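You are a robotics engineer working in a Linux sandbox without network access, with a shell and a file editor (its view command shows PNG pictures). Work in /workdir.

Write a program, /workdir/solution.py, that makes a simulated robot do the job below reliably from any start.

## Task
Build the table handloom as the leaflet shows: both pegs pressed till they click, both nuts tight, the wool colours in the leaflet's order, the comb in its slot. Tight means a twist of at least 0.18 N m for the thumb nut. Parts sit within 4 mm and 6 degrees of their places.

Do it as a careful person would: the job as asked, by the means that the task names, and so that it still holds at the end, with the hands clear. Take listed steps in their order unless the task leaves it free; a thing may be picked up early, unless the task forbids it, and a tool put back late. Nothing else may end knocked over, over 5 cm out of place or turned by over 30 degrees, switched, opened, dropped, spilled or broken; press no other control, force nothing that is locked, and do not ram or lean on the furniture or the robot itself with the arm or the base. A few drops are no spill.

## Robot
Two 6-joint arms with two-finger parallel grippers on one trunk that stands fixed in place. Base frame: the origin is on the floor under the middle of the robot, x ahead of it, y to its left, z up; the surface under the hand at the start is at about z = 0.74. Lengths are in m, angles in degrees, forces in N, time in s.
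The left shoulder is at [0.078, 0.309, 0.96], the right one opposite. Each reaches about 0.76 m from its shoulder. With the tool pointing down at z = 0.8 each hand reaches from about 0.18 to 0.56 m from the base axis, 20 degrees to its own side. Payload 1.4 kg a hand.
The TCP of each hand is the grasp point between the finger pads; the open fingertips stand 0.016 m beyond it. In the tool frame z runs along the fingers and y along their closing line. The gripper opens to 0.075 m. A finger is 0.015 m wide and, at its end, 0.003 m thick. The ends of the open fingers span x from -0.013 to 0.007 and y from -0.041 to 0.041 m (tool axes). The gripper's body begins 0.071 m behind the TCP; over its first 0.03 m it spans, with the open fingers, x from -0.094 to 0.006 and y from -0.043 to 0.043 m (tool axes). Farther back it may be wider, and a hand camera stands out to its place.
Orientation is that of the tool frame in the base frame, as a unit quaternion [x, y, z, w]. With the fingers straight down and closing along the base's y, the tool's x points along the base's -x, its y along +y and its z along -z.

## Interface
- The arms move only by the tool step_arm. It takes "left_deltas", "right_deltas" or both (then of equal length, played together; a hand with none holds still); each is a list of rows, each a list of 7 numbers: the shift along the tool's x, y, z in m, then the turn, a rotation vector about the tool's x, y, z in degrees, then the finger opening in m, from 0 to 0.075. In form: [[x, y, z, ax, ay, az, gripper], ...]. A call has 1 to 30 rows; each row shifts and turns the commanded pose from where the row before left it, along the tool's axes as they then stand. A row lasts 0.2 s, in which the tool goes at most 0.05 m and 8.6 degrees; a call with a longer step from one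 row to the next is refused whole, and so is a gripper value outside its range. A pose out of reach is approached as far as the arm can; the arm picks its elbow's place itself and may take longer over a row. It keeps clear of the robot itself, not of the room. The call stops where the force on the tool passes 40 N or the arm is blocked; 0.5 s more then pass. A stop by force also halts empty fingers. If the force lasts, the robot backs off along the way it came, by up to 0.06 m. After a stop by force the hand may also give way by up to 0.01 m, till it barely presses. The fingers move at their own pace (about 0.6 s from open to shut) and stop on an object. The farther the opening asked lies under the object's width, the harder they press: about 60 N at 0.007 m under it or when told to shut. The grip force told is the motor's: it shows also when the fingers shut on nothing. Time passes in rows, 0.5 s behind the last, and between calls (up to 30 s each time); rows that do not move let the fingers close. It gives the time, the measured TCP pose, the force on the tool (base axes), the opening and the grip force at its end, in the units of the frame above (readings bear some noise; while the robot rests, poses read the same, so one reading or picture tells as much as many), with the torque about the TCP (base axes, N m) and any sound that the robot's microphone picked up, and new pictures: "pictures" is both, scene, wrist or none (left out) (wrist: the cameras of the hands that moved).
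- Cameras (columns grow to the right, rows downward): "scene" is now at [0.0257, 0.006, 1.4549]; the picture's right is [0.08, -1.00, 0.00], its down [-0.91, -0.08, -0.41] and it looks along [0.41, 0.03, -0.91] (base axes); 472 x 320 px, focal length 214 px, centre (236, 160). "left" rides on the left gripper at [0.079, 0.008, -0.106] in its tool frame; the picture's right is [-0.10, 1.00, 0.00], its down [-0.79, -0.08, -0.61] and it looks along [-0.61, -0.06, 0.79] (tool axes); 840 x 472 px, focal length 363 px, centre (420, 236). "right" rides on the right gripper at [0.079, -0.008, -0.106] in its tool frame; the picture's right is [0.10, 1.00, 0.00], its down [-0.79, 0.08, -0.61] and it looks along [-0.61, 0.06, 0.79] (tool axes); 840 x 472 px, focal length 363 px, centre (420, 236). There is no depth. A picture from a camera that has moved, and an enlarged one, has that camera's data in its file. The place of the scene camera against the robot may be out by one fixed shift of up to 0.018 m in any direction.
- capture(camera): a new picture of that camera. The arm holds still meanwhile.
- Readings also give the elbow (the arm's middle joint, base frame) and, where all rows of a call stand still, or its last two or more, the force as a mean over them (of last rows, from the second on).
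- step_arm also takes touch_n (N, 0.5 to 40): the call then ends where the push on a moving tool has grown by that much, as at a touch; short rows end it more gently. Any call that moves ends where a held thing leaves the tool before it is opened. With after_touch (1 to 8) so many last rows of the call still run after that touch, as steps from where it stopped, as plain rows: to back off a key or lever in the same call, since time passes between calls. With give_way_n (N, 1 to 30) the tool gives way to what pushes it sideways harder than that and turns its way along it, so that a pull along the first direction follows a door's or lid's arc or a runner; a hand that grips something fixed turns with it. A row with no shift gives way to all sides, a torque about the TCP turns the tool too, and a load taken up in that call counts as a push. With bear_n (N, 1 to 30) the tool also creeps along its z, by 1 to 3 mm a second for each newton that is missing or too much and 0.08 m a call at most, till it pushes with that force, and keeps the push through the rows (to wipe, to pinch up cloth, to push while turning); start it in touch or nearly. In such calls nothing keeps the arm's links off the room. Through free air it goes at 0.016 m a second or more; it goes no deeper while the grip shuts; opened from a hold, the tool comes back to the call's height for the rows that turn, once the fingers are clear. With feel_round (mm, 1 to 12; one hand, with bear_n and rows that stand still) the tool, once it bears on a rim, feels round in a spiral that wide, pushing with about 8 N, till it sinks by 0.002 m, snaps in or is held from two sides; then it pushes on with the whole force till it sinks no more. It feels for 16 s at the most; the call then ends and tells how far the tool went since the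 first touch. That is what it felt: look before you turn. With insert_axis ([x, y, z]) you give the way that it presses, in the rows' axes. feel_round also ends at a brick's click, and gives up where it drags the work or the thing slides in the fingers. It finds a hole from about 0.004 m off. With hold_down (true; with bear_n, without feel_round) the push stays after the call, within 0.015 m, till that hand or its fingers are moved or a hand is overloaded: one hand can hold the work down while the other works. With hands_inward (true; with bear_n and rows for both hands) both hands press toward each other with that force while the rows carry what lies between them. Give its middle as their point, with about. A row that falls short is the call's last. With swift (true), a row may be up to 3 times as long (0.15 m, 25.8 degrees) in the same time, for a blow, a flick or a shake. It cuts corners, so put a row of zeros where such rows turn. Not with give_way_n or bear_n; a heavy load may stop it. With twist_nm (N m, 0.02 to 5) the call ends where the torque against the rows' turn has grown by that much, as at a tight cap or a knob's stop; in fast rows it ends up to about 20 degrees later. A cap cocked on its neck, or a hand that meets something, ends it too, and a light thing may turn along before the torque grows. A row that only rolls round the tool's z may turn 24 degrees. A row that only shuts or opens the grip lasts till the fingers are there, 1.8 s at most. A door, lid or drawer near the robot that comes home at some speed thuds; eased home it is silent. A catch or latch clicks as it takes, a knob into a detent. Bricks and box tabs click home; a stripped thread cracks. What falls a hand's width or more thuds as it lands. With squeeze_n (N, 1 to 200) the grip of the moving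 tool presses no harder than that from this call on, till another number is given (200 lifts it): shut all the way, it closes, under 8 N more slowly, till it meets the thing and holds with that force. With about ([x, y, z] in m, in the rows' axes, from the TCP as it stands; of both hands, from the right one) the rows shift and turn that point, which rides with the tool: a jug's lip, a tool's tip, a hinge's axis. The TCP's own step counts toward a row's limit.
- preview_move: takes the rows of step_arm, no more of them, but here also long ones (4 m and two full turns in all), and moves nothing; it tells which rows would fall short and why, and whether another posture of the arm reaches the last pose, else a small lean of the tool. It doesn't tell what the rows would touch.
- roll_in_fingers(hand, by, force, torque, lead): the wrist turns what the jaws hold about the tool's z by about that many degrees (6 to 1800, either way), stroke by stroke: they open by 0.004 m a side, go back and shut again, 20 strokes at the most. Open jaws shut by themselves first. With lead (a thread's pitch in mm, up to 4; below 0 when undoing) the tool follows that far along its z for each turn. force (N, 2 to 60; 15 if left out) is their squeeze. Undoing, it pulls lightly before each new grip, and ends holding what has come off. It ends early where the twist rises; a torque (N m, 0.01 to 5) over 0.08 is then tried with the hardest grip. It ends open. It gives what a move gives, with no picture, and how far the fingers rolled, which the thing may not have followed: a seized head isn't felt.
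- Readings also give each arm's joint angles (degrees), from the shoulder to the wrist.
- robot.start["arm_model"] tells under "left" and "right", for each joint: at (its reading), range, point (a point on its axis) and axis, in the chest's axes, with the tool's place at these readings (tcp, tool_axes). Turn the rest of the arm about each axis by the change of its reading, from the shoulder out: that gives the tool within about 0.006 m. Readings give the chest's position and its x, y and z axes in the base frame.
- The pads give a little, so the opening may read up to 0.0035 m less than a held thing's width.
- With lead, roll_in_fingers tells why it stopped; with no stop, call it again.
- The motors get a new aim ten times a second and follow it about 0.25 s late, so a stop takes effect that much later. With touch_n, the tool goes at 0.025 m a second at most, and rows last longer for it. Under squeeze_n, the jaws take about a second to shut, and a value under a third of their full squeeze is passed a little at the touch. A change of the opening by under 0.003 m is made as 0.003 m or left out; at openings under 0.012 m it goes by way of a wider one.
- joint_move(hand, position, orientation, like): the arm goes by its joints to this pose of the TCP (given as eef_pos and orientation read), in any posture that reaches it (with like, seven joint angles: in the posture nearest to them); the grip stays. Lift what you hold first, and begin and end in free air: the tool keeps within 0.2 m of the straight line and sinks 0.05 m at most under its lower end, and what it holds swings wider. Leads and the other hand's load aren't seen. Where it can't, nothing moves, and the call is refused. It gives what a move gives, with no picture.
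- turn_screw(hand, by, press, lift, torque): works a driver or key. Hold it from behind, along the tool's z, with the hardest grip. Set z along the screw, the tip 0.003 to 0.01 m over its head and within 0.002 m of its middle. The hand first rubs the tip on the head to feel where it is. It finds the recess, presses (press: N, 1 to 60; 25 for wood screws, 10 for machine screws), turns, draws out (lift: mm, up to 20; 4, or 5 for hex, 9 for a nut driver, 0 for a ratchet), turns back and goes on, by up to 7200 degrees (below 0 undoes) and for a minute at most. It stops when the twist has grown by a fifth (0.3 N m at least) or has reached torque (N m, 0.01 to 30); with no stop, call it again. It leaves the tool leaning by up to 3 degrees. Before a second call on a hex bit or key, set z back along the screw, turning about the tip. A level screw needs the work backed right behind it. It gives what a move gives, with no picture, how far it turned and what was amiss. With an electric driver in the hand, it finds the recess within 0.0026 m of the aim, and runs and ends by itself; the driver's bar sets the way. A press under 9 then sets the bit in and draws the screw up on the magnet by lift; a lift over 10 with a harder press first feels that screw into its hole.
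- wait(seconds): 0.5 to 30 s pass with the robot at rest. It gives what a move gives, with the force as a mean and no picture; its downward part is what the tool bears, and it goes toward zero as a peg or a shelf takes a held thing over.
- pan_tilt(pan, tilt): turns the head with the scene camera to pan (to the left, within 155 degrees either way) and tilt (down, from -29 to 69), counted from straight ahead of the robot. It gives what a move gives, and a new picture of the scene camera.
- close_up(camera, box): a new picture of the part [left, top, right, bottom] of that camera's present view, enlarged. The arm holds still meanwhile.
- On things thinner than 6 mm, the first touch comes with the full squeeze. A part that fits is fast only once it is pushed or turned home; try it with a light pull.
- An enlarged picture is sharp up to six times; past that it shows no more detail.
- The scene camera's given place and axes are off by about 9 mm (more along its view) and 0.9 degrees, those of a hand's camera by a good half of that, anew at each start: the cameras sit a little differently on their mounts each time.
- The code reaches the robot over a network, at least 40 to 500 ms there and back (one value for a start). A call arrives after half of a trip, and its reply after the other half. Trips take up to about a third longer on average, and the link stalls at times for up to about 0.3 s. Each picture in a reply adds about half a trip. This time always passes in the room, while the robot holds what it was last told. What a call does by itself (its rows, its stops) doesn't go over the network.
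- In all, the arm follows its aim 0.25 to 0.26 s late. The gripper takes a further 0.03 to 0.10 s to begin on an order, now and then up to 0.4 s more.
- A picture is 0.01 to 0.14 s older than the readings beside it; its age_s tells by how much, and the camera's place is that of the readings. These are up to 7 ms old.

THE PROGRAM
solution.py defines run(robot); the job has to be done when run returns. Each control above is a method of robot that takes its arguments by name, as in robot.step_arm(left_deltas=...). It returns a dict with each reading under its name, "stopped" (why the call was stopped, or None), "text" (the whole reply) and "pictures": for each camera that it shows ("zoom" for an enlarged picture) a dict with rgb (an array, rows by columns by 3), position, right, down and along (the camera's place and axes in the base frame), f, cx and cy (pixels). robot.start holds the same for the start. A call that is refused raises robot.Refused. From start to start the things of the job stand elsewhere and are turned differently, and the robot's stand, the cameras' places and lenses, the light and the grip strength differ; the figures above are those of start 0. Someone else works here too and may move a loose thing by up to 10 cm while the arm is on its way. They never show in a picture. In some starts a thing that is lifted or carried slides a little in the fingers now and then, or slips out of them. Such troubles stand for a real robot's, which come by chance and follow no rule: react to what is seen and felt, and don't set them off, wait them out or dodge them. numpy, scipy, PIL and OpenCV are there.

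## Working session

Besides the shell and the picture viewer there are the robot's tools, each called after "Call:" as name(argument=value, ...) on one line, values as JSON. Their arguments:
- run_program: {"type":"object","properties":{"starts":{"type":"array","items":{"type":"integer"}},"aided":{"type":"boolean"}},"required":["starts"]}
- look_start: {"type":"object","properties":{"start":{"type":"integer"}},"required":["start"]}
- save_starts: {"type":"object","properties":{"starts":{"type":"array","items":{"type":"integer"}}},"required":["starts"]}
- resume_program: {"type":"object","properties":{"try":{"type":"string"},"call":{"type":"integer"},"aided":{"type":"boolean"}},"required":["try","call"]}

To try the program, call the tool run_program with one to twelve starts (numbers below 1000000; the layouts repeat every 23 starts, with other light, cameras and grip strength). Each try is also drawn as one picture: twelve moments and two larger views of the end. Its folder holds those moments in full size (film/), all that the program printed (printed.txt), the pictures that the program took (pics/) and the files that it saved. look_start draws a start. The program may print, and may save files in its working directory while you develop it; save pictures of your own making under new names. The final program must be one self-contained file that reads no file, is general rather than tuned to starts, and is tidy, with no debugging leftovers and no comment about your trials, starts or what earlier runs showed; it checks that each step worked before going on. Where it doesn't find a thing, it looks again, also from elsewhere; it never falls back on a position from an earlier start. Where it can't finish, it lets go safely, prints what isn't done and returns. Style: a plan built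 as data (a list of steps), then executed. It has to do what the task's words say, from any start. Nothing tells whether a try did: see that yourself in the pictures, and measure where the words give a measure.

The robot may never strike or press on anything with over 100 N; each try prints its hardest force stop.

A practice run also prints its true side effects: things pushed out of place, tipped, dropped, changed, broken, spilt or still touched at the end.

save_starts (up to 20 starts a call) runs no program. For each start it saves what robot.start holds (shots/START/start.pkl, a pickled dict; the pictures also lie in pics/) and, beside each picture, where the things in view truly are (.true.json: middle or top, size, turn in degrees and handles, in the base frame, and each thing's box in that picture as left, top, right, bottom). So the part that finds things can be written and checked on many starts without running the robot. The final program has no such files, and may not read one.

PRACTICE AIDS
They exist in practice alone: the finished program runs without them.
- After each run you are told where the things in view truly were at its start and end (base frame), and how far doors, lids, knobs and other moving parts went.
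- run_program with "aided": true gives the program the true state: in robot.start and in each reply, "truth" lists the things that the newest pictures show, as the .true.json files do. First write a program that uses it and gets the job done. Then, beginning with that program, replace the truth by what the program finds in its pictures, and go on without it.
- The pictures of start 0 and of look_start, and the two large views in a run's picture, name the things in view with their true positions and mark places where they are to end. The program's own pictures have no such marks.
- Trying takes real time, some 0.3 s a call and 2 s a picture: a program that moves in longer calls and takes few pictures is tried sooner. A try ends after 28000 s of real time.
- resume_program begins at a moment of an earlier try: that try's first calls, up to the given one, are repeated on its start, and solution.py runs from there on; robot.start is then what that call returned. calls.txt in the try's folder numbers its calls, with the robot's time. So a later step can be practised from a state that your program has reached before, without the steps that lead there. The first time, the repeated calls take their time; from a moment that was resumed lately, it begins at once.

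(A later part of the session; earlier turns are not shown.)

View /workdir/tmp_ev.png

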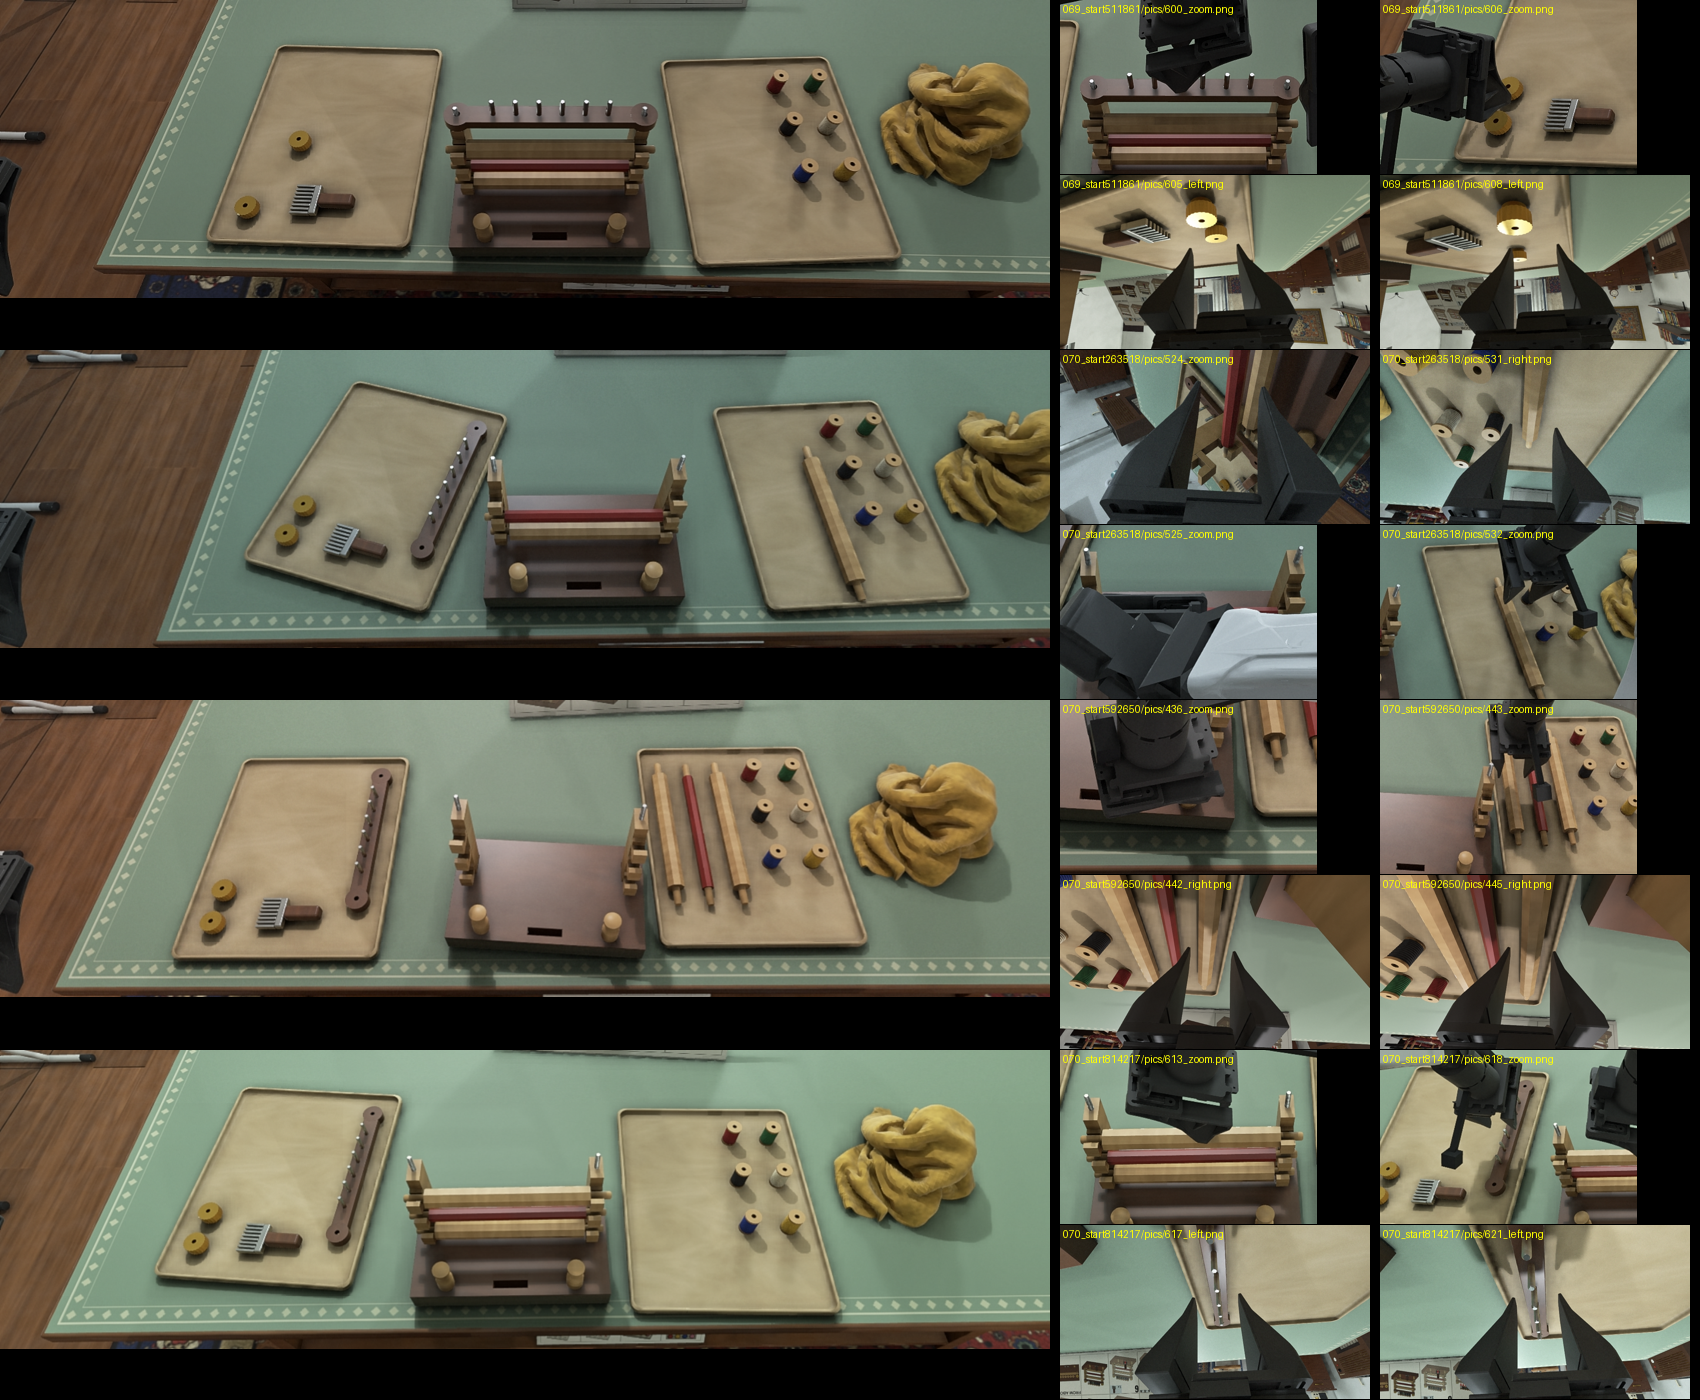

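```bash
cd /workdir && cmp solution.py dev/final_v4.py && echo "same as tested build" && wc -l solution.py && python3 -c "import ast;ast.parse(open('solution.py').read());print('parses')" && grep -nE "open\(|pickle|np\.load|imread|truth" solution.py | head; grep -nE "^def run" solution.py
```

```text
same as tested build
2410 solution.py
parses
600:def run_rows(robot, **arguments):
2401:def run(robot):
```

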